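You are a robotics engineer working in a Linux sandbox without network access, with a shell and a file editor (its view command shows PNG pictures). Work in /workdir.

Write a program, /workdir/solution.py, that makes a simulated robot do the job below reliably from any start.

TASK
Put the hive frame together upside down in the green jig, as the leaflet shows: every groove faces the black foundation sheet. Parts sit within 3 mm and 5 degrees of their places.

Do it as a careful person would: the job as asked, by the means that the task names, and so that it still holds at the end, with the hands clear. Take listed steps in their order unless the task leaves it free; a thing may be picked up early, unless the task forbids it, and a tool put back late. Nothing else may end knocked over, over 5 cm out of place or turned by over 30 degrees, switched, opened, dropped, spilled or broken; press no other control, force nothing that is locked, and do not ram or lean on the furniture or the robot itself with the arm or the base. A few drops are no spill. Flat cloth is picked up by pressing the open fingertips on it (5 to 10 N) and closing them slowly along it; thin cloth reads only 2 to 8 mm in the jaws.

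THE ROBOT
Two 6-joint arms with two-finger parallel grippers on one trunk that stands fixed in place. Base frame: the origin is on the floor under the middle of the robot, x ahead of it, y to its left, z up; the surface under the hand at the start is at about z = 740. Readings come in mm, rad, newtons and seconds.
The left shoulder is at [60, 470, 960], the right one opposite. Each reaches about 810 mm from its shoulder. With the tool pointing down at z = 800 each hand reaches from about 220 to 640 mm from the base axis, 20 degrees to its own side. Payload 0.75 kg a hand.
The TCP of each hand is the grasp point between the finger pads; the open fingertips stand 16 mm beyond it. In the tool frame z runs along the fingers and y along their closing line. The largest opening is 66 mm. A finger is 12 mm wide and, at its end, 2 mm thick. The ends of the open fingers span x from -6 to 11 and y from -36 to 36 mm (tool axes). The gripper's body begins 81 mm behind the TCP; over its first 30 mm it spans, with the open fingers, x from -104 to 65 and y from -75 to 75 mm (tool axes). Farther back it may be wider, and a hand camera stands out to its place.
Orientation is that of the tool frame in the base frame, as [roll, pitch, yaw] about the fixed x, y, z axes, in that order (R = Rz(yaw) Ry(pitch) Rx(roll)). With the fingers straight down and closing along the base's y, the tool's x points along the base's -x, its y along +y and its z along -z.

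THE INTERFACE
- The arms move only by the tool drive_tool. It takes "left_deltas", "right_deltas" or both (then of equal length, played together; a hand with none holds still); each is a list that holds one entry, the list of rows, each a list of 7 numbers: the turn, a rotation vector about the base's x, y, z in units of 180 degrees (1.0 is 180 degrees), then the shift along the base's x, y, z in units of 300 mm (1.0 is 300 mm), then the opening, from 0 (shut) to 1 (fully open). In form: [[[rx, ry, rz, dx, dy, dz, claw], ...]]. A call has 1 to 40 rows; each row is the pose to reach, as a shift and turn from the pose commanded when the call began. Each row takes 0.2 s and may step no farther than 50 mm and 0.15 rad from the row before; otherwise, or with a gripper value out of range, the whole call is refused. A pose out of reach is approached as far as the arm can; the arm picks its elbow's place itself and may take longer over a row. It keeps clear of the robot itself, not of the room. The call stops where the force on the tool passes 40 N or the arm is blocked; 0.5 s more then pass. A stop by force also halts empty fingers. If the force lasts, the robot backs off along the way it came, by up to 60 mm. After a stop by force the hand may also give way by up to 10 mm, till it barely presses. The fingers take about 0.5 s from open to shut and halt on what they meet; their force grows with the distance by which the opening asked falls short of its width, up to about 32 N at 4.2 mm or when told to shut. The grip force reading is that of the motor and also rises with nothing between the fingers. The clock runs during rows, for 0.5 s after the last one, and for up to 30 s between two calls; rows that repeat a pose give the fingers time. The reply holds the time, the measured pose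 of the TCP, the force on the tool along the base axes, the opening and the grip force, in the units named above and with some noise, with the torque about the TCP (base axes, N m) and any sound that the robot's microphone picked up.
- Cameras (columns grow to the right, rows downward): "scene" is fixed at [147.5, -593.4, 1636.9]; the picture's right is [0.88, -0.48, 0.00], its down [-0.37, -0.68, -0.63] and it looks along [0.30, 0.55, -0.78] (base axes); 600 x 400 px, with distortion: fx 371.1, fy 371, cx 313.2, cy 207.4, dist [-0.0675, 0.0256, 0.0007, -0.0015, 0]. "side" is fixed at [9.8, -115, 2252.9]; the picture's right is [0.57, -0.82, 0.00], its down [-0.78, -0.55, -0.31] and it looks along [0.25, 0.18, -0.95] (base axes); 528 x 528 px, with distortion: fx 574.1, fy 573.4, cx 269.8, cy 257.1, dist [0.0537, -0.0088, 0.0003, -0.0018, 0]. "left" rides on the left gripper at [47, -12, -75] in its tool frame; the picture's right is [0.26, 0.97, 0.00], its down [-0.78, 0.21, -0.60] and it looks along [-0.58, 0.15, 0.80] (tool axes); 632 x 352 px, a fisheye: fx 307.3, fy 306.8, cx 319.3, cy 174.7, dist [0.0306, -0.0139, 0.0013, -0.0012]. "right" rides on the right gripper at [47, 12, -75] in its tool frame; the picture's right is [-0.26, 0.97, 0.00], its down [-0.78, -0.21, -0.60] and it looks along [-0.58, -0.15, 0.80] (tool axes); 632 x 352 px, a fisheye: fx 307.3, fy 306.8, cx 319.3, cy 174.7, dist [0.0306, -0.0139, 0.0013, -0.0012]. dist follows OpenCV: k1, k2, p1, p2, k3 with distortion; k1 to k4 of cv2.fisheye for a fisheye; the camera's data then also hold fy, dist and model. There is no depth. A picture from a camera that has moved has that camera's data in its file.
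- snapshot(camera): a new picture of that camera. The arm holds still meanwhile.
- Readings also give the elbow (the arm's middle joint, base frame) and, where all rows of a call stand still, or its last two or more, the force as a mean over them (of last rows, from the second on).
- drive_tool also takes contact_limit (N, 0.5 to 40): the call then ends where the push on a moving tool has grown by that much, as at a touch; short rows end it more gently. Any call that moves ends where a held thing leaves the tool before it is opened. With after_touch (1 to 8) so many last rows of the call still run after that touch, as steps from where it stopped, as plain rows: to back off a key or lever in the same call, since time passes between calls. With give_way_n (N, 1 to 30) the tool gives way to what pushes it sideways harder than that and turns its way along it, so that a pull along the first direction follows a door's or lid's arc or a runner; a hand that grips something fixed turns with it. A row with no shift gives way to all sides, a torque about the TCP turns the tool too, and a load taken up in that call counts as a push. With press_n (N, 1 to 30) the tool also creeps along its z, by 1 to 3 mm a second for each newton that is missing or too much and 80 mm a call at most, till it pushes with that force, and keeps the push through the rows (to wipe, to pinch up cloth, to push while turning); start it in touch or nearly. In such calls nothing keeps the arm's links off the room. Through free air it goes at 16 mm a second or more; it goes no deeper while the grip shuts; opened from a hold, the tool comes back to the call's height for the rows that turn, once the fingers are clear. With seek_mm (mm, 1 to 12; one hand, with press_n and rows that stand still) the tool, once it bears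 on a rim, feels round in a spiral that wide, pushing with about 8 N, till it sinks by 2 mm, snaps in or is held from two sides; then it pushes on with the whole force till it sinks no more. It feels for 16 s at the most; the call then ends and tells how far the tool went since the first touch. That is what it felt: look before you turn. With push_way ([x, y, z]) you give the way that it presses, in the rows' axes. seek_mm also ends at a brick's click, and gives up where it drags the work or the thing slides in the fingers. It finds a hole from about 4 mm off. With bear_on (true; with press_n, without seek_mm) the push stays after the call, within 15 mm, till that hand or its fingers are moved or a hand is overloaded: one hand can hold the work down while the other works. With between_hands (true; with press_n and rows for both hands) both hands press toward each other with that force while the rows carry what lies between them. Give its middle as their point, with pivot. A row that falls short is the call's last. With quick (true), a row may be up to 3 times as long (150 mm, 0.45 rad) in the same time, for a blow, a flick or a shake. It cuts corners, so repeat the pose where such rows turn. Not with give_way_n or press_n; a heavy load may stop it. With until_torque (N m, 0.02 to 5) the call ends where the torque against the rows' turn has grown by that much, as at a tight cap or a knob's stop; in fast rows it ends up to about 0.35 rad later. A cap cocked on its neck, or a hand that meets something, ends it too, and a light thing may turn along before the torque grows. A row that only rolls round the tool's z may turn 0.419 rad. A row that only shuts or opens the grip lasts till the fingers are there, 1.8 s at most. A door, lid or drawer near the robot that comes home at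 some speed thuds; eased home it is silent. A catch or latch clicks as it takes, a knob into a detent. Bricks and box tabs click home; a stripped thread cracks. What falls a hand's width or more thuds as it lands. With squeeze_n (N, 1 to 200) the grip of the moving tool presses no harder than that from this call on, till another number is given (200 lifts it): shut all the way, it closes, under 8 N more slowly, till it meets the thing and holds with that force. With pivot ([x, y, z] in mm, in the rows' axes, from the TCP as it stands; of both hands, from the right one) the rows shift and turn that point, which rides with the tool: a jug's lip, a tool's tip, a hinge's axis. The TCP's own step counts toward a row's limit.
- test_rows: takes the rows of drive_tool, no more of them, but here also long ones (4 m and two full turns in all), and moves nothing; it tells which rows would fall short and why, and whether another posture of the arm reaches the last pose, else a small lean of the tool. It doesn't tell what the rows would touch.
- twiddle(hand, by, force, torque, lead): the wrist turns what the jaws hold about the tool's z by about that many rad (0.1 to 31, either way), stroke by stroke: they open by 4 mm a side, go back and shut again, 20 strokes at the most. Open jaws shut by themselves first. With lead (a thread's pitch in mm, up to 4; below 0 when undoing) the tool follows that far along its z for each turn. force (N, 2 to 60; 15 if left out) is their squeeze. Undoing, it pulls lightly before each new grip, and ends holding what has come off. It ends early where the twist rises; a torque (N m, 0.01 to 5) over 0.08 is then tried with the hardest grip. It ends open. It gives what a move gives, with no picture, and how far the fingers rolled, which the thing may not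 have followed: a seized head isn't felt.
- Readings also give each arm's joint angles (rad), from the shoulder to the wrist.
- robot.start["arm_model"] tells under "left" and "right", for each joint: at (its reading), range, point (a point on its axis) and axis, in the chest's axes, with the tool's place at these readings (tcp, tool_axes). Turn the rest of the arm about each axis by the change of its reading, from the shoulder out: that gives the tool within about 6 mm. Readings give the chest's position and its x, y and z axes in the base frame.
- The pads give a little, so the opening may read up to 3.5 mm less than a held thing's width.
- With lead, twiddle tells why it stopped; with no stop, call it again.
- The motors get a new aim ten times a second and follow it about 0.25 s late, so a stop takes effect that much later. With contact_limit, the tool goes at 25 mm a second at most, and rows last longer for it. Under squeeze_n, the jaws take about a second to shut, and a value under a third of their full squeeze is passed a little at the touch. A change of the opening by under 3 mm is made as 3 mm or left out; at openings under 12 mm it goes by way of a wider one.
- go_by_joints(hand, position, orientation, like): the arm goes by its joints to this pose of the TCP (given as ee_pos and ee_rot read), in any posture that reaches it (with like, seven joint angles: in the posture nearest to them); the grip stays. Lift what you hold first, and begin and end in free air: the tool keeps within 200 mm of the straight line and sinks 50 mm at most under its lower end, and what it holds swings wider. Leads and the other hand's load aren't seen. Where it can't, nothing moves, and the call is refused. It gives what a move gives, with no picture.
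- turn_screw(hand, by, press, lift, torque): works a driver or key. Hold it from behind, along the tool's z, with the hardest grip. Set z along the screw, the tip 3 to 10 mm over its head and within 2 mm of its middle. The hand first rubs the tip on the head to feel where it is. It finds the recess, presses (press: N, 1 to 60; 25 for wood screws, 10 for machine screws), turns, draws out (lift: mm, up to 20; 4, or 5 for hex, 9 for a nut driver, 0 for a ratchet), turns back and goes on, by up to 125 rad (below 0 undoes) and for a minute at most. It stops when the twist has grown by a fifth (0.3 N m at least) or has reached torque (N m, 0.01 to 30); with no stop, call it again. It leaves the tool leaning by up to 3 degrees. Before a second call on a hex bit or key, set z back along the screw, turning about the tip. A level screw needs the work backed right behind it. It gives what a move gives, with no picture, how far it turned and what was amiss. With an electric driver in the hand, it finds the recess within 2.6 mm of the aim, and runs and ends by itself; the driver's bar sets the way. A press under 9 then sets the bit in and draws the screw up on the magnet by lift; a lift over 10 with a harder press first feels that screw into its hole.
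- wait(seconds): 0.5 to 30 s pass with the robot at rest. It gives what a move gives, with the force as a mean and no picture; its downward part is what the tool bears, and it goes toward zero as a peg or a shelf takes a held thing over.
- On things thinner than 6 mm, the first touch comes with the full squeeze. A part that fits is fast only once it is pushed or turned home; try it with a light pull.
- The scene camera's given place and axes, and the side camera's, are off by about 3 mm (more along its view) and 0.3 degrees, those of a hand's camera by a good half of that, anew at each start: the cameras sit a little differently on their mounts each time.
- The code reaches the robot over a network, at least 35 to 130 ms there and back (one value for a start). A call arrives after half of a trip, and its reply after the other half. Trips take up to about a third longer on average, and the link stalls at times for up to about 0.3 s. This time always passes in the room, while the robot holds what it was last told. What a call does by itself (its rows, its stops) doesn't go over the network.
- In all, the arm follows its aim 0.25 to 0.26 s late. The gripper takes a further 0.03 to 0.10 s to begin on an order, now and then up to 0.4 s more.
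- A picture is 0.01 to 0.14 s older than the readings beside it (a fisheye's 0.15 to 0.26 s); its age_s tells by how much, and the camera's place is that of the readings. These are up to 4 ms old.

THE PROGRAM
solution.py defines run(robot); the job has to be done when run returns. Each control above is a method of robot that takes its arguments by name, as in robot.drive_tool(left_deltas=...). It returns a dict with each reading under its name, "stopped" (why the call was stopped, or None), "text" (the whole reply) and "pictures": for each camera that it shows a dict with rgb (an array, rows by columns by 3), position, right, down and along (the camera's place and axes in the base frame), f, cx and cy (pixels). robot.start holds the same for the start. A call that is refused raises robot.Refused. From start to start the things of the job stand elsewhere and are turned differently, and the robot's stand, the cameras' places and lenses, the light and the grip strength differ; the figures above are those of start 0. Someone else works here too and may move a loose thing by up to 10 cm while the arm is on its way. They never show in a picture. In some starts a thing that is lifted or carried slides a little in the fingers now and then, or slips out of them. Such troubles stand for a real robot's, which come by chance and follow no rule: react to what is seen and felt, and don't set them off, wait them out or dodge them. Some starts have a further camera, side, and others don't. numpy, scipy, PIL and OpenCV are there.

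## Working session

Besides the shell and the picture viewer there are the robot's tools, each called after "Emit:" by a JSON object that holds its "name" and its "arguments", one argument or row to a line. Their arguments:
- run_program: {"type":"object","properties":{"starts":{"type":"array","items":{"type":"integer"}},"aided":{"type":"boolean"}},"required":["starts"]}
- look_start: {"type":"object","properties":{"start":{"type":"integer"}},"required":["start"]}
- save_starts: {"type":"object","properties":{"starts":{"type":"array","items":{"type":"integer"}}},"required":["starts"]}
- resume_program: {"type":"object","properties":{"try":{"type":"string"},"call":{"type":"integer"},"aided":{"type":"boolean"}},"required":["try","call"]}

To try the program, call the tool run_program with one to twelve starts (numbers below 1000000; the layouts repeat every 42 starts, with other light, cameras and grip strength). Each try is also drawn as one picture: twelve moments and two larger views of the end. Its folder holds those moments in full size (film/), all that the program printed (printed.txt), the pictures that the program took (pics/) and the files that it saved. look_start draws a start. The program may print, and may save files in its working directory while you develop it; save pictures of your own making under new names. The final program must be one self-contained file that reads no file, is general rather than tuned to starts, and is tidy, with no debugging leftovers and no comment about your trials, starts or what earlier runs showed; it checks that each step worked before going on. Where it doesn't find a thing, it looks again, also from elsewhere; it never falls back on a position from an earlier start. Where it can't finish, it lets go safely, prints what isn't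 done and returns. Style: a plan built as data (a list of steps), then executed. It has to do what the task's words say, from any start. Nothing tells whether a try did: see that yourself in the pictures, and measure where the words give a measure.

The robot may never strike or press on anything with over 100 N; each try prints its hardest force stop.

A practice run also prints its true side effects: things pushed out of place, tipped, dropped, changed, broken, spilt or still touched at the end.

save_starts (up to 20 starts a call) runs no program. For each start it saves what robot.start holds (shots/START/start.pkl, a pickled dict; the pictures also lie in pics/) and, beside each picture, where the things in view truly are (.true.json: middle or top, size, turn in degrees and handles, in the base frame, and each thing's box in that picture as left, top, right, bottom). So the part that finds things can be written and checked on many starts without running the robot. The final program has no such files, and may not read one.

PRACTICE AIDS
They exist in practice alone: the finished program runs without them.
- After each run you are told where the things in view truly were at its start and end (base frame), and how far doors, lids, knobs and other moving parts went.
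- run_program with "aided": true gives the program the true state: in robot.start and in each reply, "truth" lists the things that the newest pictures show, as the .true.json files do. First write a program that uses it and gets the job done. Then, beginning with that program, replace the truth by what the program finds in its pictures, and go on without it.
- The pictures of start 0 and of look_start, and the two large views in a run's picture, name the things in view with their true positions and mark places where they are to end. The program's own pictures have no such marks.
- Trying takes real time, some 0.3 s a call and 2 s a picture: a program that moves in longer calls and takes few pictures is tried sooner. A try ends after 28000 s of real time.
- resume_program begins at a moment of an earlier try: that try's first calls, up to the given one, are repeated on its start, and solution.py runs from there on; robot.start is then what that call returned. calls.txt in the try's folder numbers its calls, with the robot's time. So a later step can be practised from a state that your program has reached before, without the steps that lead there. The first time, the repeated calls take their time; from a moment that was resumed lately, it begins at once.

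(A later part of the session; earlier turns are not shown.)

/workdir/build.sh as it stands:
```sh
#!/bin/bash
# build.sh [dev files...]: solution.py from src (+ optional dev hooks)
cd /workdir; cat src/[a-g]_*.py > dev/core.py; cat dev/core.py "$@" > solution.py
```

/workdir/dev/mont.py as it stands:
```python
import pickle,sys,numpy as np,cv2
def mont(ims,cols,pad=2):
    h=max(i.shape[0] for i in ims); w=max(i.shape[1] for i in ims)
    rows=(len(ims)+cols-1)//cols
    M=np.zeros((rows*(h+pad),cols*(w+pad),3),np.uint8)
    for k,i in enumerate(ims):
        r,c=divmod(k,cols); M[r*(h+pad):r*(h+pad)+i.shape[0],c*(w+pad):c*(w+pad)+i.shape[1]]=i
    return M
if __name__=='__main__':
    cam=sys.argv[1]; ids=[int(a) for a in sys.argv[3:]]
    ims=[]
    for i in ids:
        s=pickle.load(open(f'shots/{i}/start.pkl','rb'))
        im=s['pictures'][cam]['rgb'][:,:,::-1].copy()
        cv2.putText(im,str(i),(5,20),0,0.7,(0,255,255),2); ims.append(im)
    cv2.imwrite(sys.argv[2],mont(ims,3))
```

```bash
cd /workdir; cat dev/hooks.py dev/fake.py dev/ov.py; ls runs runs/* | head -80
```

```text
# ===== development hooks =====
import pickle as _pk, time as _tm, copy as _cp, traceback as _tb
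SAVE, FAKE = True, None
_LOG, _MOV, _D = [], [], [0]
_NOW = {"t": 0.0, "calls": 0}
np.set_printoptions(precision=2, suppress=True, linewidth=200)
def _say(*a): print(f"[{_NOW['t']:6.1f} c{_NOW['calls']}]" + "  " * _D[0], *a)
def _brief(v):
    if isinstance(v, Grasps): return f"G(p={v.tool[..., :3, 3].round(0)} z={v.tool[..., :3, 2].round(1)} x={v.tool[..., :3, 0].round(1)} w={v.width} c={v.cost:.2f})"
    if isinstance(v, np.ndarray) and v.shape == (4, 4): return f"T{v[:3, 3].round(1)}"
    if isinstance(v, tuple): return "(" + ", ".join(_brief(x) for x in v) + ")"
    if isinstance(v, (list, dict, Picture)) and len(str(v)) > 80: return type(v).__name__
    return str(v)
def _trace(cls, name):
    if not hasattr(cls, name): return
    f = getattr(cls, name)
    def g(self, *a, **k):
        _say(name, *[_brief(x) for x in a]); _D[0] += 1; t = _tm.process_time()
        try: r = f(self, *a, **k)
        finally: _D[0] -= 1
        if r is not None or name.startswith("choose"): _say(f"  {name} ->", _brief(r), f"({_tm.process_time() - t:.1f}s cpu)")
        return r
    setattr(cls, name, g)
for _n in TRACED if "TRACED" in globals() else "find_group inspect locate choose_grasp choose_hand_over close_in let_go hand_over watch line_up lower insert put park is_seated grip rediscover press set_down recover nudge".split(): _trace(Job, _n)
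_snap = Cell.snap
def _snap2(self, camera):
    real = self.robot.snapshot
    p = _snap(self, camera)
    return p
_develop = Cell.develop
def _develop2(self, camera, data):
    p = _develop(self, camera, data); p.id = len(_LOG)
    _LOG.append(dict(cam=camera, data=dict(data), t=_NOW["t"], call=_NOW["calls"], balls=p.balls, grey=p.grey, fits=[], known=list(self.known), held=dict(self.held),
                     before={n: self.belief.relative((camera, "camera"), n) for n in self.known}, eye=self.belief.pose((camera, "camera")), joints=dict(self.belief.joints)))
    return p
Cell.develop = _develop2
_fit_shape = fit_shape
_FITS = []
def fit_shape(picture, shape, guess, covariance, others, rng):
    f = _fit_shape(picture, shape, guess, covariance, others, rng)
    _FITS.append(None if f is None else (f, surprise(f, guess, covariance)))
    return f
_measure = Cell.measure
def _measure2(self, camera, picture, name, *a, **k):
    _FITS.clear(); before = self.belief.relative((camera, "camera"), name)[0]
    r = _measure(self, camera, picture, name, *a, **k)
    after = self.belief.relative((camera, "camera"), name)[0]
    _LOG[picture.id]["fits"].append((name, r, list(_FITS)))
    _LOG[picture.id]["after"] = {n: self.belief.relative((camera, "camera"), n)[0] for n in self.known}
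    if any(_FITS):
        m = [SHAPES[name].middle]
        _say(f"  #{picture.id} {camera} {name}: {r}", " | ".join(f"n{f.seen:.0f} m{f.matched:.2f} f{f.filled:.2f} s{s:.0f}" for f, s in filter(None, _FITS)),
             "moved", (apply(after, m) - apply(before, m))[0].round(1), f"g{self.grooves.get(name, 0):.1f}" if name in self.grooves else "")
    return r
Cell.measure = _measure2
_settle = Cell.settle
def _settle2(self, hand, T, points=np.zeros((1, 3)), *a, **k):
    c = _NOW["calls"]; r = _settle(self, hand, T, points, *a, **k)
    _say("settled", hand, _NOW["calls"] - c, "calls, off", (apply(self.belief.pose(hand), points) - apply(T, points)).round(1).tolist())
    return r
Cell.settle = _settle2
class _Spy:
    def __init__(self, robot): self._r = robot; self.start = robot.start; self.Refused = robot.Refused
    def __getattr__(self, name):
        f = getattr(self._r, name)
        def g(**k):
            o = f(**k); _NOW["calls"] += 1; _NOW["t"] = o.get("t", _NOW["t"])
            if name != "snapshot":
                _MOV.append(dict(name=name, args=k, call=_NOW["calls"], read={a: b for a, b in o.items() if a != "pictures"}))
                x = [l for l in o["text"].split("\n") if l and not any(l.startswith(p) for p in ("t:", "left_", "right_", "chest", "right joints", "left joints"))]
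                if x or o["stopped"]: _say("** ", name, list(k), x, o["stopped"])
            elif o.get("truth"): _MOV.append(dict(name=name, call=_NOW["calls"], truth=o["truth"]))
            return o
        return g
_init = Cell.__init__
def _init2(self, robot):
    global JOB
    JOB = self; _init(self, robot)
Cell.__init__ = _init2
_run = run
def run(robot):
    _LOG.clear(); _MOV.clear(); _NOW.update(t=0.0, calls=0)
    try: _run(_Spy(robot))
    except Exception: print(_tb.format_exc())
    finally:
        b = JOB.belief
        for n in JOB.known: print("END", n, apply(b.pose(n), [SHAPES[n].middle])[0].round(1), apply(b.relative("jig", n)[0], [SHAPES[n].middle])[0].round(1) if "jig" in JOB.known else "")
        for h in HANDS: print("END", h, np.degrees(b.x[b.slot[h, "offset"]]).round(2), np.degrees(b.x[b.slot[h, "sag"]]).round(2))
        if SAVE:
            for e in _LOG: e["fits"] = [(n, r, [None if f is None else (tuple(f[0]), f[1]) for f in fs]) for n, r, fs in e["fits"]]
            _pk.dump(_LOG, open("log.pkl", "wb")); _pk.dump(_MOV, open("mov.pkl", "wb"))
"""Offline stand-in robot (kinematics + simple rendering), for bug hunting only."""
import sys, pickle, json, time, os
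sys.path.insert(0,'/workdir/dev')
import numpy as np, cv2
import core as C
from core import *
class Refused(Exception): pass
def layout(n):
    th={}
    for cam in ('scene','side','left','right'):
        f=f'/workdir/shots/{n}/pics/000_{cam}.true.json'
        if os.path.exists(f):
            for t in json.load(open(f))['things']: th[t['name']]=t
    jx,jy,_=pickle.load(open('/workdir/dev/jigs.pkl','rb'))[n]
    P={}
    def grp(g,x,y,yaw):
        for name,l in GROUPS[g].items(): P[name]=pose((x,y,740),about(Z,np.radians(yaw)))@l
    grp('jig',540 if jx<565 else 590,jy,90)
    def via(g,t,dy): grp(g,*(np.array(t['centre'][:2])+(about(Z,np.radians(t['yaw']))@[0,-dy,0])[:2]),t['yaw'])
    if 'frame bottom bar' in th: via('rest',th['frame bottom bar'],30)
    else: grp('rest',520,-330,-90)
    via('rack',th['foundation sheet'],35)
    rng=np.random.default_rng(n)
    t=th.get('hive frame leaflet') or dict(centre=[P['jig'][0,3]+rng.uniform(165,250),jy+rng.uniform(-100,100)],yaw=rng.uniform(-95,-83));c=np.array(t['centre'][:2])+(about(Z,np.radians(t['yaw']))@[0,-96,0])[:2];grp('leaflet',*c,t['yaw'])
    return P
COL=np.array([(50,130,50),(135,80,45),(215,195,150),(38,36,38)],float)
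class Fake:
    Refused=Refused
    def __init__(s,n,seed=0,render=True):
        s.rng=np.random.default_rng(seed+n);s.P=layout(n);s.t=0;s.npic=0;s.ncall=0
        st=pickle.load(open(f'/workdir/shots/{n}/start.pkl','rb'));s.data=st['pictures']
        s.q={h:inverse(h,tool_reading(st,h)) for h in HANDS};s.cmd={h:forward(h,s.q[h]) for h in HANDS}
        s.off={h:s.rng.normal(size=6)*[.015,.012,.015,.025,.025,.025] for h in HANDS}
        s.open={h:66. for h in HANDS};s.hold={};s.rays={}
        s.mount={h:inv(tool_reading(st,h))@camera_pose(s.data[h]) for h in HANDS}
        s.camerr={c:twist(s.rng.normal(size=6)*([.003]*3+[1.2]*3 if c in HANDS else [.004]*3+[3]*3)) for c in s.data}
        s.start=s.reply();s.start['pictures']={c:s.pic(c) for c in s.data};s.worst={}
    def tool(s,h): return forward(h,s.q[h]+s.off[h])
    def reply(s,text='',stopped=None):
        o=dict(t=s.t,text=text,stopped=stopped,pictures={})
        for h in HANDS:
            T=forward(h,s.q[h]);o[h+'_ee_pos']=np.round(T[:3,3],1).tolist();o[h+'_ee_rot']=np.round(Rotation.from_matrix(T[:3,:3]).as_euler('xyz'),3).tolist()
            o[h+'_opening']=s.open[h];o[h+'_wrist_force']=[0,0,0];o[h+'_finger_force']=0;o[h+'_moment']=[0,0,0]
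        return o
    def pic(s,c):
        d=dict(s.data[c]);L=Lens(d)
        if c in HANDS:
            R=forward(c,s.q[c])@s.mount[c];T=s.tool(c)@s.mount[c]@s.camerr[c]
            d.update(position=np.round(R[:3,3],1).tolist(),right=np.round(R[:3,0],3).tolist(),down=np.round(R[:3,1],3).tolist(),along=np.round(R[:3,2],3).tolist())
        else: T=camera_pose(d)@s.camerr[c]
        if c not in s.rays: s.rays[c]=L.rays(L.pixels(1).reshape(-1,2).astype(float))
        rays=s.rays[c];dep,col,nor,idx=cast([(SHAPES[n],inv(T)@p) for n,p in s.P.items()],rays)
        im=np.tile([105.,100,100],(len(rays),1));hit=col>=0
        sh=0.75+0.25*(nor@T[:3,:3].T@unit(np.array([-.5,.3,.8])));im[hit]=(COL[col]*sh[:,None])[hit]
        for k,(n,p) in enumerate(s.P.items()):
            if n in KINDS and KINDS[n].groove:
                m=idx==k;loc=apply(inv(p)@T,rays[m]*dep[m,None]);g=KINDS[n].groove;ac=np.cross(np.eye(3)[g.along],g.facing)
                im[np.flatnonzero(m)[(np.abs(loc@ac)<2.9)&((loc-SHAPES[n].middle)@g.facing>-1)]]*=.75
        balls=moved(inv(T),np.vstack([moved(s.tool(h),finger_balls(s.open[h])) if h==c else arm_balls(h,s.q[h]+s.off[h],gripper_balls(s.open[h])) for h in HANDS]))
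        rf=rays.astype(np.float32)
        for b in balls:
            if b[2]<-b[3]: continue
            al=rf@b[:3].astype(np.float32);m=(al>0)&(al*al>b[:3]@b[:3]-b[3]**2)&(al-b[3]<dep);im[m]=30
        im=cv2.GaussianBlur(im.reshape(*L.size[::-1],3),(0,0),.7)+s.rng.normal(size=(*L.size[::-1],3))*2
        d['rgb']=np.clip(im,0,255).astype(np.uint8);return d
    def snapshot(s,camera):
        s.npic+=1;s.t+=.2;return dict(pictures={camera:s.pic(camera)},text='',stopped=None)
    def step(s,h,T):
        c=inverse(h,T);c=c+Arm.SAG*gravity_lever(h,c)*1.1+s.rng.normal(size=6)*[.0004,.0004,.0004,.001,.001,.001]
        s.q[h]=np.clip(s.q[h],c-Arm.PLAY*1.1,c+Arm.PLAY*1.1)
        if h in s.hold and len(s.hold)==1: n,L=s.hold[h];s.P[n]=s.tool(h)@L
        heldn=[v[0] for v in s.hold.values()]
        b=arm_balls(h,s.q[h]+s.off[h],gripper_balls(s.open[h]))
        for n,sol in [('furn',FURNITURE)]+[(n,(p,SHAPES[n].boxes)) for n,p in s.P.items()]:
            if n in heldn and s.open[h]<45 and h in s.hold or n==getattr(s,'justlet',None): continue
            g=gaps(b,[sol]).min()
            if g<0 and g<s.worst.get((h,n),0)-1: s.worst[h,n]=g;print(f'   !! {h} arm in {n} {g:.1f}')
        o=OTHER[h];g=ball_gaps(b,arm_balls(o,s.q[o]+s.off[o],gripper_balls(s.open[o]))).min()
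        if g<2: print(f'   !! arms touch {g:.1f}')
        if h in s.hold:
            n=s.hold[h][0];pts=apply(s.P[n],SHAPES[n].points[::3])
            for m,p in s.P.items():
                if m==n: continue
                loc=apply(inv(p),pts);loc=loc[box_distance(loc,np.array([SHAPES[m].low,SHAPES[m].high]))<0]
                if len(loc):
                    g=min((loc@pl[:,:3].T+pl[:,3]).max(1).min() for pl in SHAPES[m].planes)
                    if g<-.8 and g<s.worst.get((n,m),0)-.5: s.worst[n,m]=g;print(f'   !! {n} in {m} {g:.1f}')
    def jaws(s,h,w):
        if w<s.open[h] and h not in s.hold and w<1:
            s.open[h]=0
            for n in KINDS:
                L=inv(s.tool(h))@s.P[n];p=apply(L,SHAPES[n].grid(3));m=(np.abs(p[:,0]-2)<7)&(p[:,2]<16)&(p[:,2]>-20)&(np.abs(p[:,1])<33)
                if m.any():
                    k=np.abs(L[1,:3]).argmax();nr=L[:3,k]*np.sign(L[1,k]);c=p[m].mean(0)
                    print(f'   grip {h} {n}: off {c[1]:.1f} mm, tilt {np.degrees(np.arccos(nr[1])):.1f}')
                    L=pose(c*[1,0,1])@twist(np.r_[np.cross(nr,[0,1,0]),0,0,0])@pose(-c)@L
                    s.hold[h]=(n,L);s.open[h]=(28.4 if n in END_BARS and k==0 else (SHAPES[n].high-SHAPES[n].low)[k])-.6;break
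        elif h in s.hold:
            if w>s.open[h]:
                n,_=s.hold.pop(h);s.open[h]=w
                if not s.hold:
                    L=inv(s.P['jig'])@s.P[n];mid=apply(L,[SHAPES[n].middle])[0]
                    z={'top bar':0,'sheet':SHEET_Z,'bottom bar':NOTCH_Z}.get(n,0)+SHAPES[n].middle[2]
                    print(f'   let go {n} at',mid.round(1),'drop',round(mid[2]-z,1),'tilt',np.degrees(np.arccos(min(1,abs(L[2,2])))).round(1))
                    s.P[n]=lift(z-mid[2])@s.P[n]
        else: s.open[h]=w
    def drive_tool(s,left_deltas=None,right_deltas=None,**kw):
        s.ncall+=1
        for h,d in (('left',left_deltas),('right',right_deltas)):
            if d is None: continue
            rows=np.array(d[0]);assert 1<=len(rows)<=40;T0=s.cmd[h];prev=T0
            Ts=[pose(T0[:3,3]+r[3:6]*300,Rotation.from_rotvec(r[:3]*np.pi).as_matrix()@T0[:3,:3]) for r in rows]
            for T,r in zip(Ts,rows):
                x=untwist(inv(prev)@T);prev=T
                if norm(x[:3])>.15 or norm(x[3:])>50 or not 0<=r[6]<=1: raise Refused(f'step {x}')
            for T,r in zip(Ts,rows):
                s.jaws(h,r[6]*66);s.step(h,T);s.cmd[h]=T;s.t+=.2
        s.t+=.6;return s.reply()
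    def go_by_joints(s,hand,position,orientation,like=None):
        s.cmd[hand]=pose(position,Rotation.from_euler('xyz',orientation).as_matrix());s.step(hand,s.cmd[hand]);s.t+=1;return s.reply()
    def wait(s,seconds): s.t+=seconds;return s.reply()
if __name__=='__main__':
    exec(open('/workdir/dev/hooks.py').read(),C.__dict__)
    for n in map(int,sys.argv[1:]):
        print('=== start',n);r=Fake(n);t=time.time();C.FAKE=r;C.SAVE=False
        C.run(r);print(f'start {n}: sim {r.t:.0f}s pics {r.npic} calls {r.ncall} cpu {time.time()-t:.0f}s')
"""ov.py run out.png scale cols ids... : pictures with the model (after) drawn in"""
import sys,pickle,glob;sys.path.insert(0,'/workdir/dev')
from core import *
from mont import mont
def load(run): return pickle.load(open(glob.glob(f'/workdir/runs/{int(run):03d}_*/log.pkl')[0],'rb'))
CL={'jig':(255,0,255),'top bar':(0,255,255),'bottom bar':(255,255,0),'sheet':(0,0,255),'end bar A':(255,128,0),'end bar B':(0,128,255),'rack':(0,255,0),'rest':(0,255,0),'leaflet':(255,0,0)}
def draw(e,sc,poses=None,balls=False,crop=None,flip=True):
    im=cv2.resize(e['data']['rgb'][:,:,::-1].copy(),None,fx=sc,fy=sc,interpolation=cv2.INTER_CUBIC)
    p=Picture(e['data'],e['eye'],e['balls'],e['grey'])
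    if poses is None: poses=e.get('after') or {n:v[0] for n,v in e['before'].items()}
    for n,T in poses.items():
        o=outline(p,SHAPES[n],T,[(SHAPES[m],U) for m,U in poses.items() if m!=n])
        for uv in p.lens.project(apply(T,o.points)):
            u,v=((uv+.5)*sc-.5).round().astype(int);im[v:v+(1 if sc<2 else 2),u:u+(1 if sc<2 else 2)]=CL[n]
    if crop: x0,y0,x1,y1=[int(c*sc) for c in crop];im=im[y0:y1,x0:x1].copy()
    if flip and e['cam'] in HANDS: im=im[::-1,::-1].copy()
    return im
if __name__=='__main__':
    L=load(sys.argv[1]);sc=float(sys.argv[3]);ims=[]
    ids=[]
    for a in sys.argv[5:]:
        if '-' in a: x,y=a.split('-');ids+=[str(i) for i in range(int(x),min(int(y)+1,len(L)))]
        else: ids.append(a)
    for a in ids:
        i=int(a.rstrip('rb'));e=L[i]
        im=draw(e,sc,{} if a.endswith('r') else {n:v[0] for n,v in e['before'].items()} if a.endswith('b') else None)
        cv2.putText(im,f"{a} {e['cam']}",(5,20),0,0.7,(0,255,255),2);ims.append(im)
    cv2.imwrite(sys.argv[2],mont(ims,int(sys.argv[4])))
runs:
004_start3
005_start0
006_start0
007_start0
008_start0
009_start0
010_start0
011_start0
012_start0
013_start0
014_start0

runs/004_start3:
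pics

runs/005_start0:
calls.txt
film
film.png
log.pkl
pics
printed.txt
solution.py

runs/006_start0:
calls.txt
film
film.png
log.pkl
mov.pkl
pics
printed.txt
solution.py

runs/007_start0:
calls.txt
film
film.png
log.pkl
mov.pkl
pics
printed.txt
solution.py

runs/008_start0:
calls.txt
film
film.png
log.pkl
mov.pkl
pics
printed.txt
solution.py

runs/009_start0:
calls.txt
film
film.png
log.pkl
mov.pkl
pics
printed.txt
solution.py

runs/010_start0:
calls.txt
film
film.png
log.pkl
mov.pkl
pics
printed.txt
solution.py

runs/011_start0:
calls.txt
film
film.png
log.pkl
```

View /workdir/start0/pics/000_scene.png

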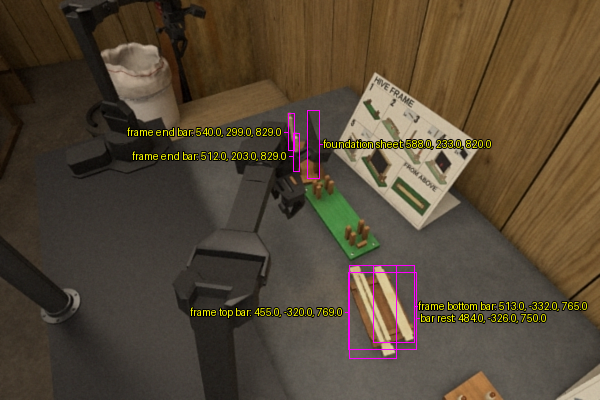

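```bash
cd /workdir; cat runs/012_start0/printed.txt | cut -c1-190; cat dev/colstat.py
```

```text
[  13.4 c8] find_group jig list
[  13.4 c8]   find_group -> True (0.5s cpu)
[  13.4 c8]   #2 scene jig: True n64 m0.82 f0.76 s0 moved [ 2.   1.8 -1.7] 
[  13.4 c8]   #3 side jig: True n172 m0.77 f0.72 s0 moved [-2.2 -0.1  0.7] 
[  13.4 c8]   #0 left jig: True n467 m0.88 f0.84 s2 moved [-1.8 -2.1 -7.4] 
[  13.4 c8]   #1 right jig: True n482 m0.87 f0.83 s2 moved [-8.9 -1.7 -4.7] 
[  21.8 c10]   #4 left jig: True n518 m0.87 f0.84 s3 moved [-10.6  -2.    1. ] 
[  28.6 c12]   #5 left jig: True n138 m0.86 f0.79 s0 moved [ 0.1 -0.5 -1.2] 
[  36.8 c14]   #6 left jig: False n214 m0.24 f0.32 s3 moved [0. 0. 0.] 
[  36.8 c15]   #7 right jig: True n485 m0.90 f0.83 s5 moved [ 0.4 -0.5 -0.3] 
[  40.1 c17]   #8 right jig: True n178 m0.86 f0.73 s0 moved [0.3 0.4 0.4] 
[  48.8 c21] find_group leaflet list
[  48.8 c21]   find_group -> True (1.4s cpu)
[  48.8 c21] find_group rest list
[  48.8 c21]   find_group -> True (0.8s cpu)
[  48.8 c21] find_group rack list
[  48.8 c21]   find_group -> True (1.5s cpu)
[  48.8 c21] locate top bar
[  48.8 c21]   inspect right top bar 1.5
[  56.5 c23]       #12 right jig: True n201 m0.91 f0.79 s0 moved [-0.3 -0.8  0. ] 
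[  56.5 c23]       #12 right top bar: True n228 m0.63 f0.94 s1 | n233 m0.63 f0.94 s1 | n236 m0.71 f0.95 s1 moved [ 1.9 -2.4 -0.4] g1.0
[  56.5 c23]       #12 right rest: True n218 m0.77 f0.68 s1 moved [ 1.8 -3.4 -0.9] 
[  56.5 c23]       #12 right bottom bar: True n180 m0.58 f0.93 s1 | n174 m0.58 f0.93 s1 | n172 m0.58 f0.94 s0 moved [ 2.2 -3.6 -0.8] g1.0
[  60.5 c25]       #13 right top bar: True n194 m0.58 f0.60 s3 | n195 m0.59 f0.60 s3 | n191 m0.60 f0.60 s1 moved [-0.3 -1.2  0.2] g2.0
[  60.5 c25]       #13 right rest: True n55 m0.73 f0.71 s1 | n54 m0.73 f0.74 s0 | n57 m0.84 f0.77 s0 moved [0.5 0.  1. ] 
[  60.5 c25]       #13 right bottom bar: True n94 m0.71 f0.81 s0 | n94 m0.69 f0.82 s0 | n92 m0.71 f0.84 s0 moved [0.1 0.  0.1] g2.0
[  67.6 c27]       #14 right jig: True n187 m0.86 f0.74 s1 moved [-0.7 -1.  -0.7] 
[  67.6 c27]       #14 right top bar: True n202 m0.93 f0.97 s1 moved [-0.7 -0.6  0.1] g3.0
[  67.6 c27]       #14 right rest: True n173 m0.91 f0.74 s1 moved [ 0.2 -0.3  0.4] 
[  67.6 c27]       #14 right bottom bar: True n158 m0.53 f0.93 s0 | n156 m0.54 f0.93 s0 | n157 m0.55 f0.93 s0 moved [ 0.1 -0.2  0.2] g3.0
[  67.6 c27]     inspect -> True (2.1s cpu)
[  67.6 c27] choose_grasp top bar
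[  67.6 c27]   choose_grasp -> (right, G(p=[20. -0. 18.] z=[-0.6  0.  -0.8] x=[-0.8  0.   0.6] w=27.0 c=0.20)) (1.2s cpu)
[  67.6 c27] close_in right top bar G(p=[20. -0. 18.] z=[-0.6  0.  -0.8] x=[-0.8  0.   0.6] w=27.0 c=0.20)
[  72.1 c29]     #15 right top bar: True n136 m0.95 f0.90 s2 moved [-1.4 -0.5  0.3] g4.0
[  72.1 c29]     #15 right rest: True n91 m0.95 f0.77 s1 moved [0.  0.1 0.3] 
[  72.1 c29]     #15 right bottom bar: True n38 m0.90 f0.79 s1 moved [-0.1 -0.   0.3] g4.0
[  74.8 c31]   settled right 1 calls, off [[-0.6, -0.2, -0.8]]
[  76.2 c32]   settled right 1 calls, off [[-0.1, -0.4, 0.1]]
[  76.2 c32]   grip right top bar 27.0
[  77.8 c33]     grip -> True (0.0s cpu)
[  79.7 c34] choose_hand_over right top bar 0.6350332689067364
[  79.7 c34]   choose_hand_over -> None (0.0s cpu)
[  79.7 c34] put right top bar 1 12.0
[  84.4 c35]   insert right top bar 12.0
[  84.4 c35]     line_up right top bar 61.5
[  84.4 c35]       watch left top bar 0.45 4
[ 100.9 c38]           #16 left jig: True n585 m0.84 f0.77 s3 moved [ 1.6  1.7 -0.4] 
[ 100.9 c38]           #16 left top bar: True n181 m0.81 f0.82 s0 moved [0.7 0.9 1.1] g4.0
[ 107.5 c40]           #17 left jig: True n343 m0.83 f0.73 s1 moved [ 0.8 -0.  -0.3] 
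[ 107.5 c40]           #17 left top bar: True n123 m0.89 f0.87 s1 moved [0.5 0.5 0. ] g4.0
[ 109.9 c42]           #18 left jig: True n379 m0.89 f0.79 s0 moved [ 0.7 -0.1 -0. ] 
[ 109.9 c42]           #18 left top bar: True n121 m0.79 f0.85 s0 moved [ 0.1 -0.1  0. ] g3.8
[ 114.5 c44]           #19 left jig: True n421 m0.76 f0.61 s1 moved [ 0.   0.5 -0.3] 
[ 114.5 c44]           #19 left top bar: None n91 m0.39 f0.78 s0 | n92 m0.49 f0.76 s0 | n80 m0.31 f0.64 s1 moved [0. 0. 0.] g3.8
[ 122.1 c50]       settled right 6 calls, off [[-1.8, 0.7, -1.1], [-2.0, 0.7, -1.2]]
[ 122.1 c51]         #20 left jig: True n368 m0.79 f0.63 s0 moved [-0.   0.1 -0.2] 
[ 122.1 c51]         #20 left top bar: True n126 m0.77 f0.79 s1 moved [ 0.1 -0.5  0.1] g3.8
[ 129.3 c57]       settled right 6 calls, off [[-3.9, 1.9, -3.0], [-4.5, 1.9, -3.9]]
[ 129.3 c58]         #21 left jig: True n360 m0.80 f0.64 s0 moved [-0.   0.1 -0.1] 
[ 129.3 c58]         #21 left top bar: True n133 m0.82 f0.81 s0 moved [-0.  -0.1  0. ] g3.8
[ 136.5 c64]       settled right 6 calls, off [[-0.9, 2.6, 3.5], [-2.8, 2.6, 3.3]]
[ 136.5 c65]         #22 left jig: True n410 m0.76 f0.60 s0 moved [ 0.   0.1 -0.1] 
[ 136.5 c65]         #22 left top bar: True n84 m0.75 f0.73 s0 | n84 m0.71 f0.73 s0 | n143 m0.22 f0.51 s3 moved [-0.1 -0.2  0.1] g3.8
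[ 143.9 c71]       settled right 6 calls, off [[0.3, -1.3, 0.6], [0.3, -1.3, -0.2]]
[ 143.9 c72]         #23 left jig: True n386 m0.78 f0.61 s0 moved [ 0.   0.1 -0. ] 
[ 143.9 c72]         #23 left top bar: True n105 m0.82 f0.80 s0 moved [-0.1 -0.1  0.1] g3.8
[ 143.9 c72]     lower right top bar 61.5 12.0
[ 149.0 c75]       lower -> True (0.0s cpu)
[ 149.0 c75]     watch left top bar 1.0 2
[ 149.0 c76]         #24 left jig: False n295 m0.61 f0.50 s0 moved [0. 0. 0.] 
[ 149.0 c76]         #24 left top bar: True n124 m0.80 f0.68 s1 moved [ 0.1 -0.  -0.1] g3.8
[ 149.0 c77]         #25 left jig: None n288 m0.62 f0.51 s0 moved [0. 0. 0.] 
[ 149.0 c77]         #25 left top bar: True n125 m0.79 f0.69 s0 moved [-0.  0.  0.] g3.8
[ 149.0 c77]     insert -> True (6.4s cpu)
[ 149.0 c77]   let_go right 26.900000000000002
[ 154.6 c79]   watch left top bar 0.5 3
[ 159.2 c81]       #26 left jig: True n417 m0.88 f0.83 s1 moved [-0.7 -0.   0.1] 
[ 159.2 c81]       #26 left top bar: True n109 m0.97 f0.94 s1 moved [ 1.3  0.  -0.4] g4.8
[ 159.2 c81]       #26 left rest: True n26 m0.93 f0.81 s0 moved [-0.2 -0.2  0. ] 
[ 159.2 c81]       #26 left bottom bar: True n6 m0.47 f0.87 s0 | n7 m1.00 f0.88 s0 moved [-0.8 -0.1 -0.3] g4.0
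[ 164.1 c83]       #27 left jig: True n262 m0.84 f0.83 s2 moved [1.2 0.3 0.2] 
[ 164.1 c83]       #27 left top bar: True n108 m0.95 f0.93 s1 moved [-0.2 -0.1 -0.1] g5.8
[ 164.1 c84]       #28 left jig: True n310 m0.73 f0.74 s1 moved [0.1 0.  0. ] 
[ 164.1 c84]       #28 left top bar: True n107 m0.95 f0.93 s0 moved [-0.  -0.1  0.1] g6.8
[ 164.1 c84] is_seated top bar
[ 164.1 c84]   is_seated -> True (0.0s cpu)
[ 164.1 c84] locate end bar A
[ 164.1 c84]   inspect left end bar A 1.5
[ 170.4 c86]       #29 left end bar A: True n151 m0.86 f0.81 s2 moved [ 5.4 -3.3  6.1] g1.0
[ 170.4 c86]       #29 left rack: True n117 m0.76 f0.75 s2 moved [ 4.8 -2.4  5.4] 
[ 170.4 c86]       #29 left end bar B: True n73 m0.68 f0.73 s1 | n71 m0.66 f0.72 s1 | n66 m0.68 f0.71 s1 moved [ 3.4 -3.8  4.3] g1.0
[ 170.4 c86]       #29 left sheet: True n118 m0.99 f0.76 s2 moved [ 3.1 -1.4  3.5] 
[ 177.9 c88]       #30 left end bar A: False n89 m0.18 f0.25 s1 | n86 m0.23 f0.27 s1 | n85 m0.24 f0.27 s0 moved [0. 0. 0.] g1.0
[ 177.9 c88]       #30 left rack: True n148 m0.79 f0.78 s1 moved [-0.5 -0.5  0. ] 
[ 177.9 c88]       #30 left end bar B: None n67 m0.69 f0.52 s1 | n68 m0.68 f0.51 s1 | n63 m0.70 f0.52 s0 moved [0. 0. 0.] g1.0
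[ 177.9 c88]       #30 left sheet: None n57 m0.46 f0.42 s2 | n57 m0.44 f0.42 s0 | n57 m0.44 f0.42 s0 moved [0. 0. 0.] 
[ 177.9 c88]     inspect -> False (1.7s cpu)
end bar A: the end bar A was not found
[ 177.9 c88] locate end bar A
end bar A: the end bar A was not found
[ 177.9 c88] locate end bar A
end bar A: the end bar A was not found
[ 177.9 c88] locate end bar A
end bar A: the end bar A was not found
[ 177.9 c88] locate end bar A
end bar A: the end bar A was not found
[ 177.9 c88] locate end bar A
end bar A: the end bar A was not found
Stopped: the end bar A is not in its seat. Not done: stand the left end bar on it; stand the right end bar on it; slide in the sheet; set the bottom bar on top; take the hands away.
END jig [541.6 -18.9 773.9] [-0.  -0.  21.7]
END leaflet [770.2  36.8 871.7] [  55.4 -228.7  119.6]
END rest [ 486.5 -325.4  749.4] [-306.3   55.7   -2.5]
END top bar [541.7 -19.3 763.1] [-0.4 -0.1 10.9]
END bottom bar [ 515.7 -330.9  764.2] [-311.9   26.6   12.4]
END rack [556.3 242.3 760.5] [261.2 -15.4   8. ]
END end bar B [513.  203.2 829.5] [222.3  28.1  77.1]
END sheet [588.5 232.6 820.5] [251.4 -47.5  68.1]
END left [ 1.1   0.81 -1.   -2.87  0.01  2.06] [ 0.   -0.13  0.22  0.82  1.02  0.  ]
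END right [ 0.8  -0.08  0.15 -1.66 -1.44  0.29] [0.   0.04 0.13 0.4  0.02 0.  ]
import sys,pickle;sys.path.insert(0,'/workdir/dev')
from ov import *
def samples(run,step=3,cams=HANDS):
    out=[]
    for k,e in enumerate(load(run)):
        if 'after' not in e or e['cam'] not in cams: continue
        ok={n for n,r,f in e['fits'] if r or (f and f[0] and f[0][1]<5 and n!='jig' and f[0][0][5]>.15)}
        if not ok or 'leaflet' not in e['after']: continue
        p=Picture(e['data'],e['eye'],e['balls'],e['grey']);uv=p.lens.pixels(2);rays=p.lens.rays(uv.reshape(-1,2).astype(float))
        names=list(e['after']);d,c,n,i=cast([(SHAPES[m],e['after'][m]) for m in names],rays)
        dn=rays@e['eye'][:3,:3].T;dt=(740-e['eye'][2,3])/np.minimum(dn[:,2],-1e-3);w=e['eye'][:3,3]+dn*dt[:,None]
        lab=np.where(c>=0,np.where(np.isin(i,[names.index(m) for m in ok]),c,-1),np.where((w[:,0]>230)&(w[:,0]<620)&(abs(w[:,1])<450),4,-1))
        lab[behind_balls(rays*np.minimum(d,dt)[:,None],p.balls,4)]=-1
        lab=lab.reshape(uv.shape[:2]).astype(np.float32);K=np.ones((3,3));lab[cv2.erode(lab,K)!=cv2.dilate(lab,K)]=-1
        lg=np.log(p.smooth+6)[uv[...,1],uv[...,0]];t=np.stack([lg[...,0]-lg[...,1],lg[...,1]-lg[...,2],lg[...,1]],-1)-p.grey
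        for c in range(5):
            m=np.flatnonzero(lab.ravel()==c);m=np.random.permutation(m)[:250]
            out.append(np.c_[t.reshape(-1,3)[m],np.full(len(m),c),np.full(len(m),k)])
    return np.vstack(out)
def scatter(S,title,W=450):
    cols=[(0,170,0),(0,60,200),(0,200,220),(0,0,0),(200,120,120)];ims=[]
    for (a,b,ra,rb) in((0,1,(-.7,.9),(-.4,1.2)),(0,2,(-.7,.9),(-2.4,1.2)),(1,2,(-.4,1.2),(-2.4,1.2))):
        im=np.full((W,W,3),255,np.uint8)
        for g in np.arange(-2.4,1.3,.2):
            u=int((g-ra[0])/(ra[1]-ra[0])*W);v=int(W-(g-rb[0])/(rb[1]-rb[0])*W);c=(120,)*3 if abs(g)<.01 else (225,)*3
            cv2.line(im,(u,0),(u,W),c);cv2.line(im,(0,v),(W,v),c)
        for s in S[np.random.permutation(len(S))[:15000]]:
            u=int((s[a]-ra[0])/(ra[1]-ra[0])*W);v=int(W-(s[b]-rb[0])/(rb[1]-rb[0])*W)
            if 0<=u<W and 0<=v<W: im[v,u]=cols[int(s[3])]
        cv2.putText(im,f"{title} {'RYL'[b]} vs {'RYL'[a]}",(5,15),0,.5,(0,0,0));ims.append(im)
    return ims
if __name__=='__main__':
    ims=[]
    for r in sys.argv[1:]: ims+=scatter(samples(r),r,600 if len(sys.argv)<4 else 450)
    cv2.imwrite('view/a.png',mont(ims,3))
```

```bash
cd /workdir; ./build.sh dev/hooks.py; python3 dev/ov.py 12 view/a.png 1 3 12r 14r 16r 18r 20r 22r 24r 26r 27r 28r 29r 30r; ls runs/012_start0/pics | head -5
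```

```text
000_left.json
000_left.png
000_right.json
000_right.png
000_scene.json
```

View /workdir/view/a.png

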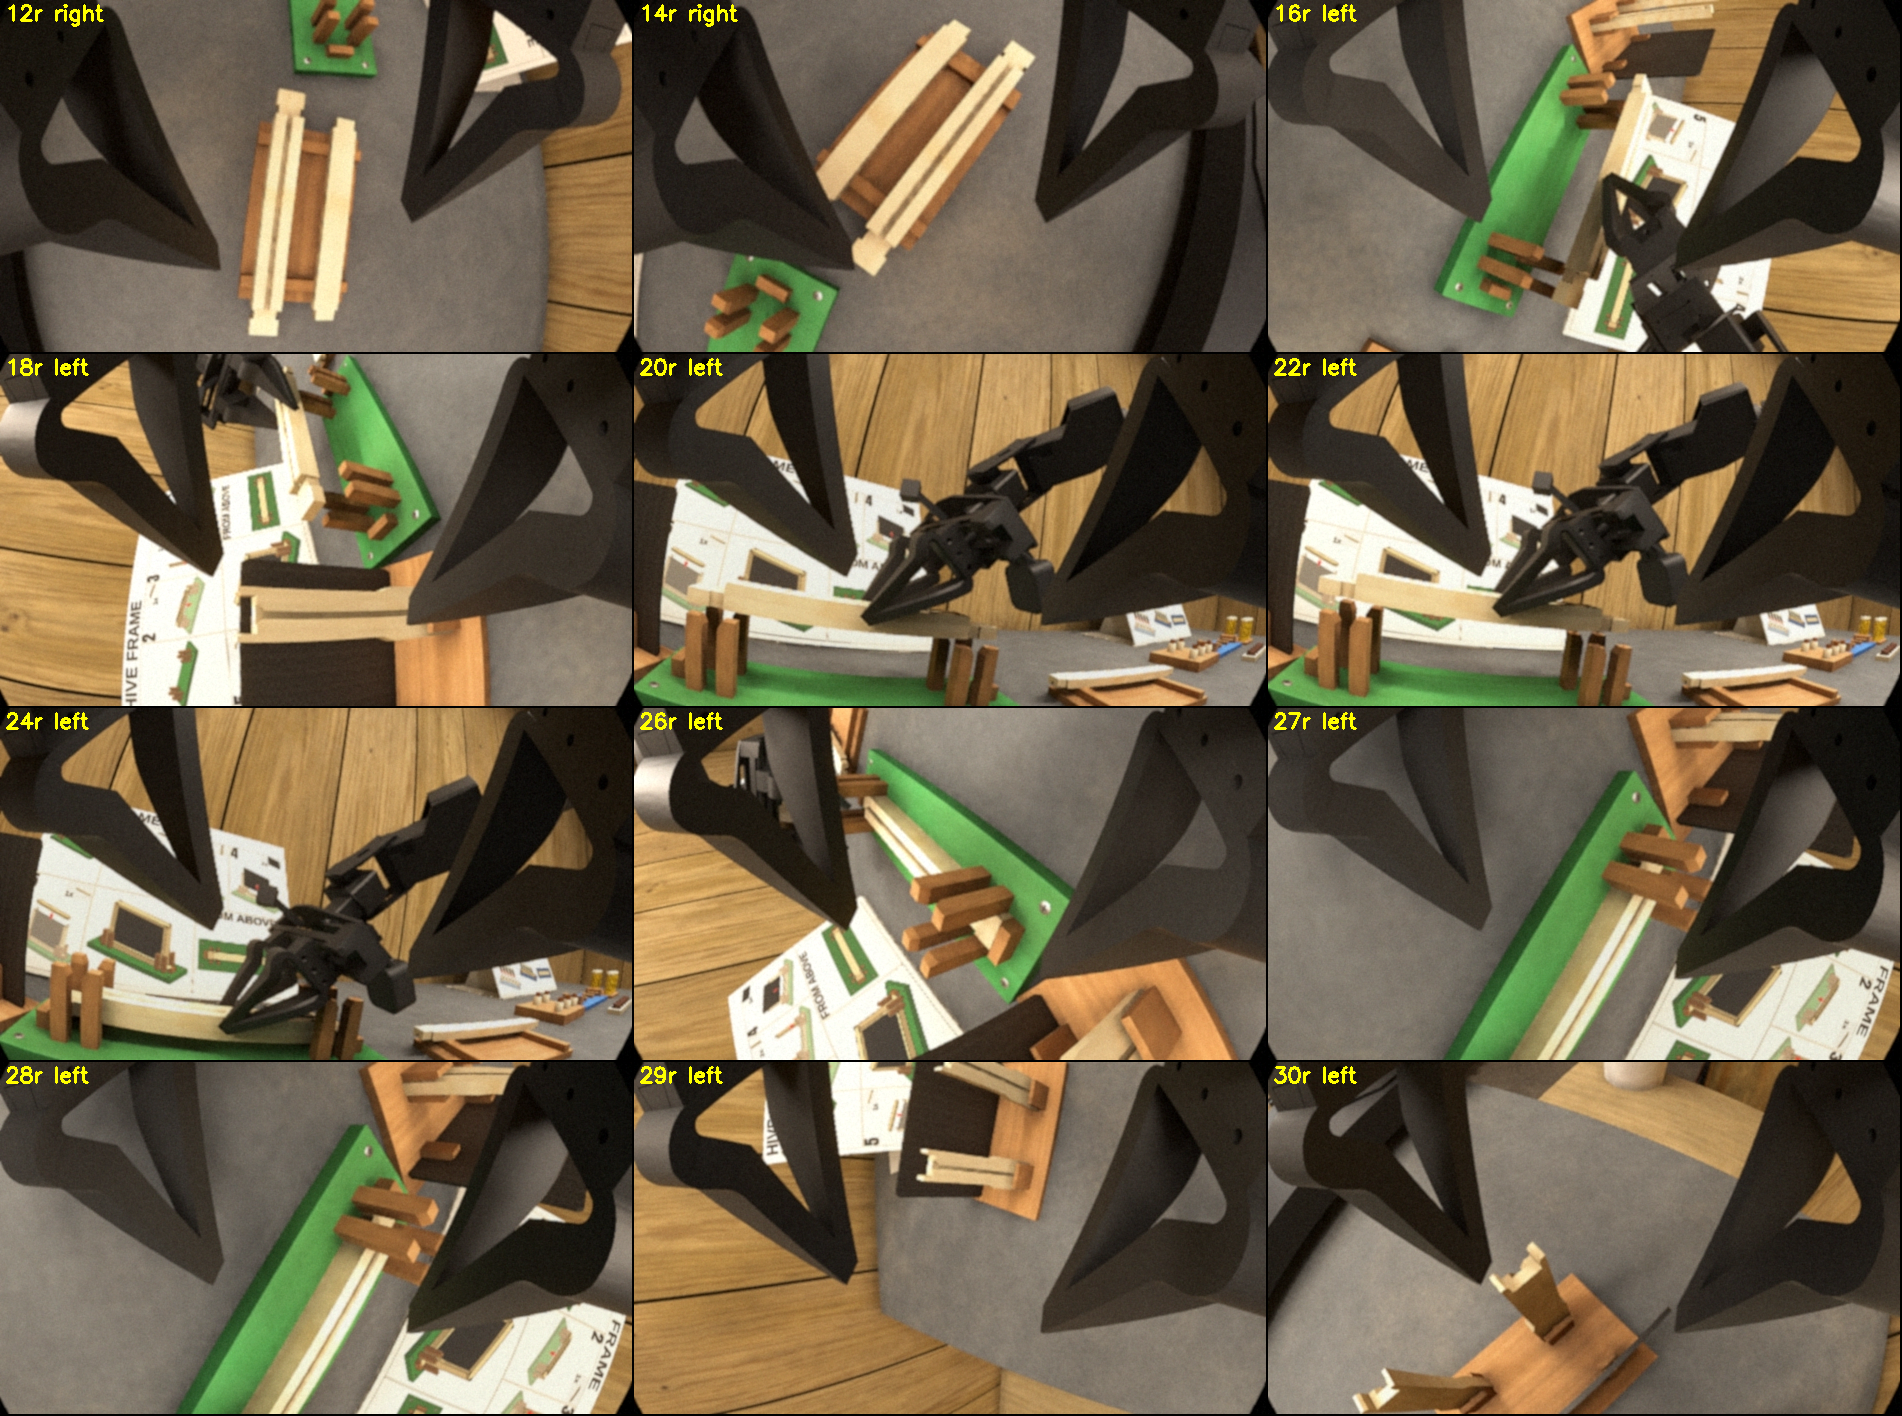

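```bash
cd /workdir; cat dev/exp9.py; cat runs/014_start0/printed.txt | cut -c1-170 | head -70
```

```text
import pickle
def run(robot):
    c=Cell(robot);c.surveyed=True;rng=np.random.default_rng(2);out=[]
    for h in HANDS: c.get_in_step(h)
    c.park("left");h="right";arm=c.arms[h]
    T0=pose((560,-120,900),frame_along((1,0,-.6),UP))
    c.go(h,c.belief.joints_for(h,T0));C=[forward(h,arm.command)]
    def call(kind,rows):
        rows=np.array(rows,float)
        o=robot.drive_tool(right_deltas=[[[*(r[:3]/np.pi).tolist(),*(r[3:]/300).tolist(),1.0] for r in rows]])
        C[0]=pose(C[0][:3,3]+rows[-1,3:],Rotation.from_rotvec(rows[-1,:3]).as_matrix()@C[0][:3,:3])
        out.append((kind,C[0],tool_reading(o,h),o['right_joint angles']))
    d=np.array([0,0,0,-10,8,18.]);z=np.zeros(6)
    for k in range(6): call('same',[d,d,d/2,z,z])
    for k in range(8):
        e=np.r_[0,0,0,rng.uniform(-1,1,3)];call('offs',[d,d,d/2,e,e])
    for k in range(8):
        s=rng.uniform(1,2);call('len',[d*s,d*s,d*s/2,z,z])
    for k in range(8):
        w=np.r_[rng.uniform(-.03,.03,3),0,0,0];call('rot',[w+d,w+d,d,d/2,z,z])
    for k in range(8):
        e=np.r_[0,0,0,rng.uniform(-1,1,3)];call('slow',[d,d]+[e+d*t for t in np.linspace(1,0,20)]+[e])
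    for k in range(8):
        e=np.r_[0,0,0,rng.uniform(-1,1,3)];call('jump',[e+d,e+d,e,e,e])
    for k in range(8):
        e=np.r_[0,0,0,rng.uniform(-1,1,3)];call('hold',[e+d,e+d,e+d/2]+[e]*10)
    for k in range(14): call('down3',[[0,0,0,0,0,-3.]])
    call('up',[[0,0,0,0,0,42.]]*2)
    for k in range(8): call('down8',[[0,0,0,0,0,-8.]])
    pickle.dump(out,open("out.pkl","wb"))
```

```bash
cd /workdir; python3 dev/colstat.py 12; ls view | head -40
```

```text
a.png
b.png
f0.txt
```

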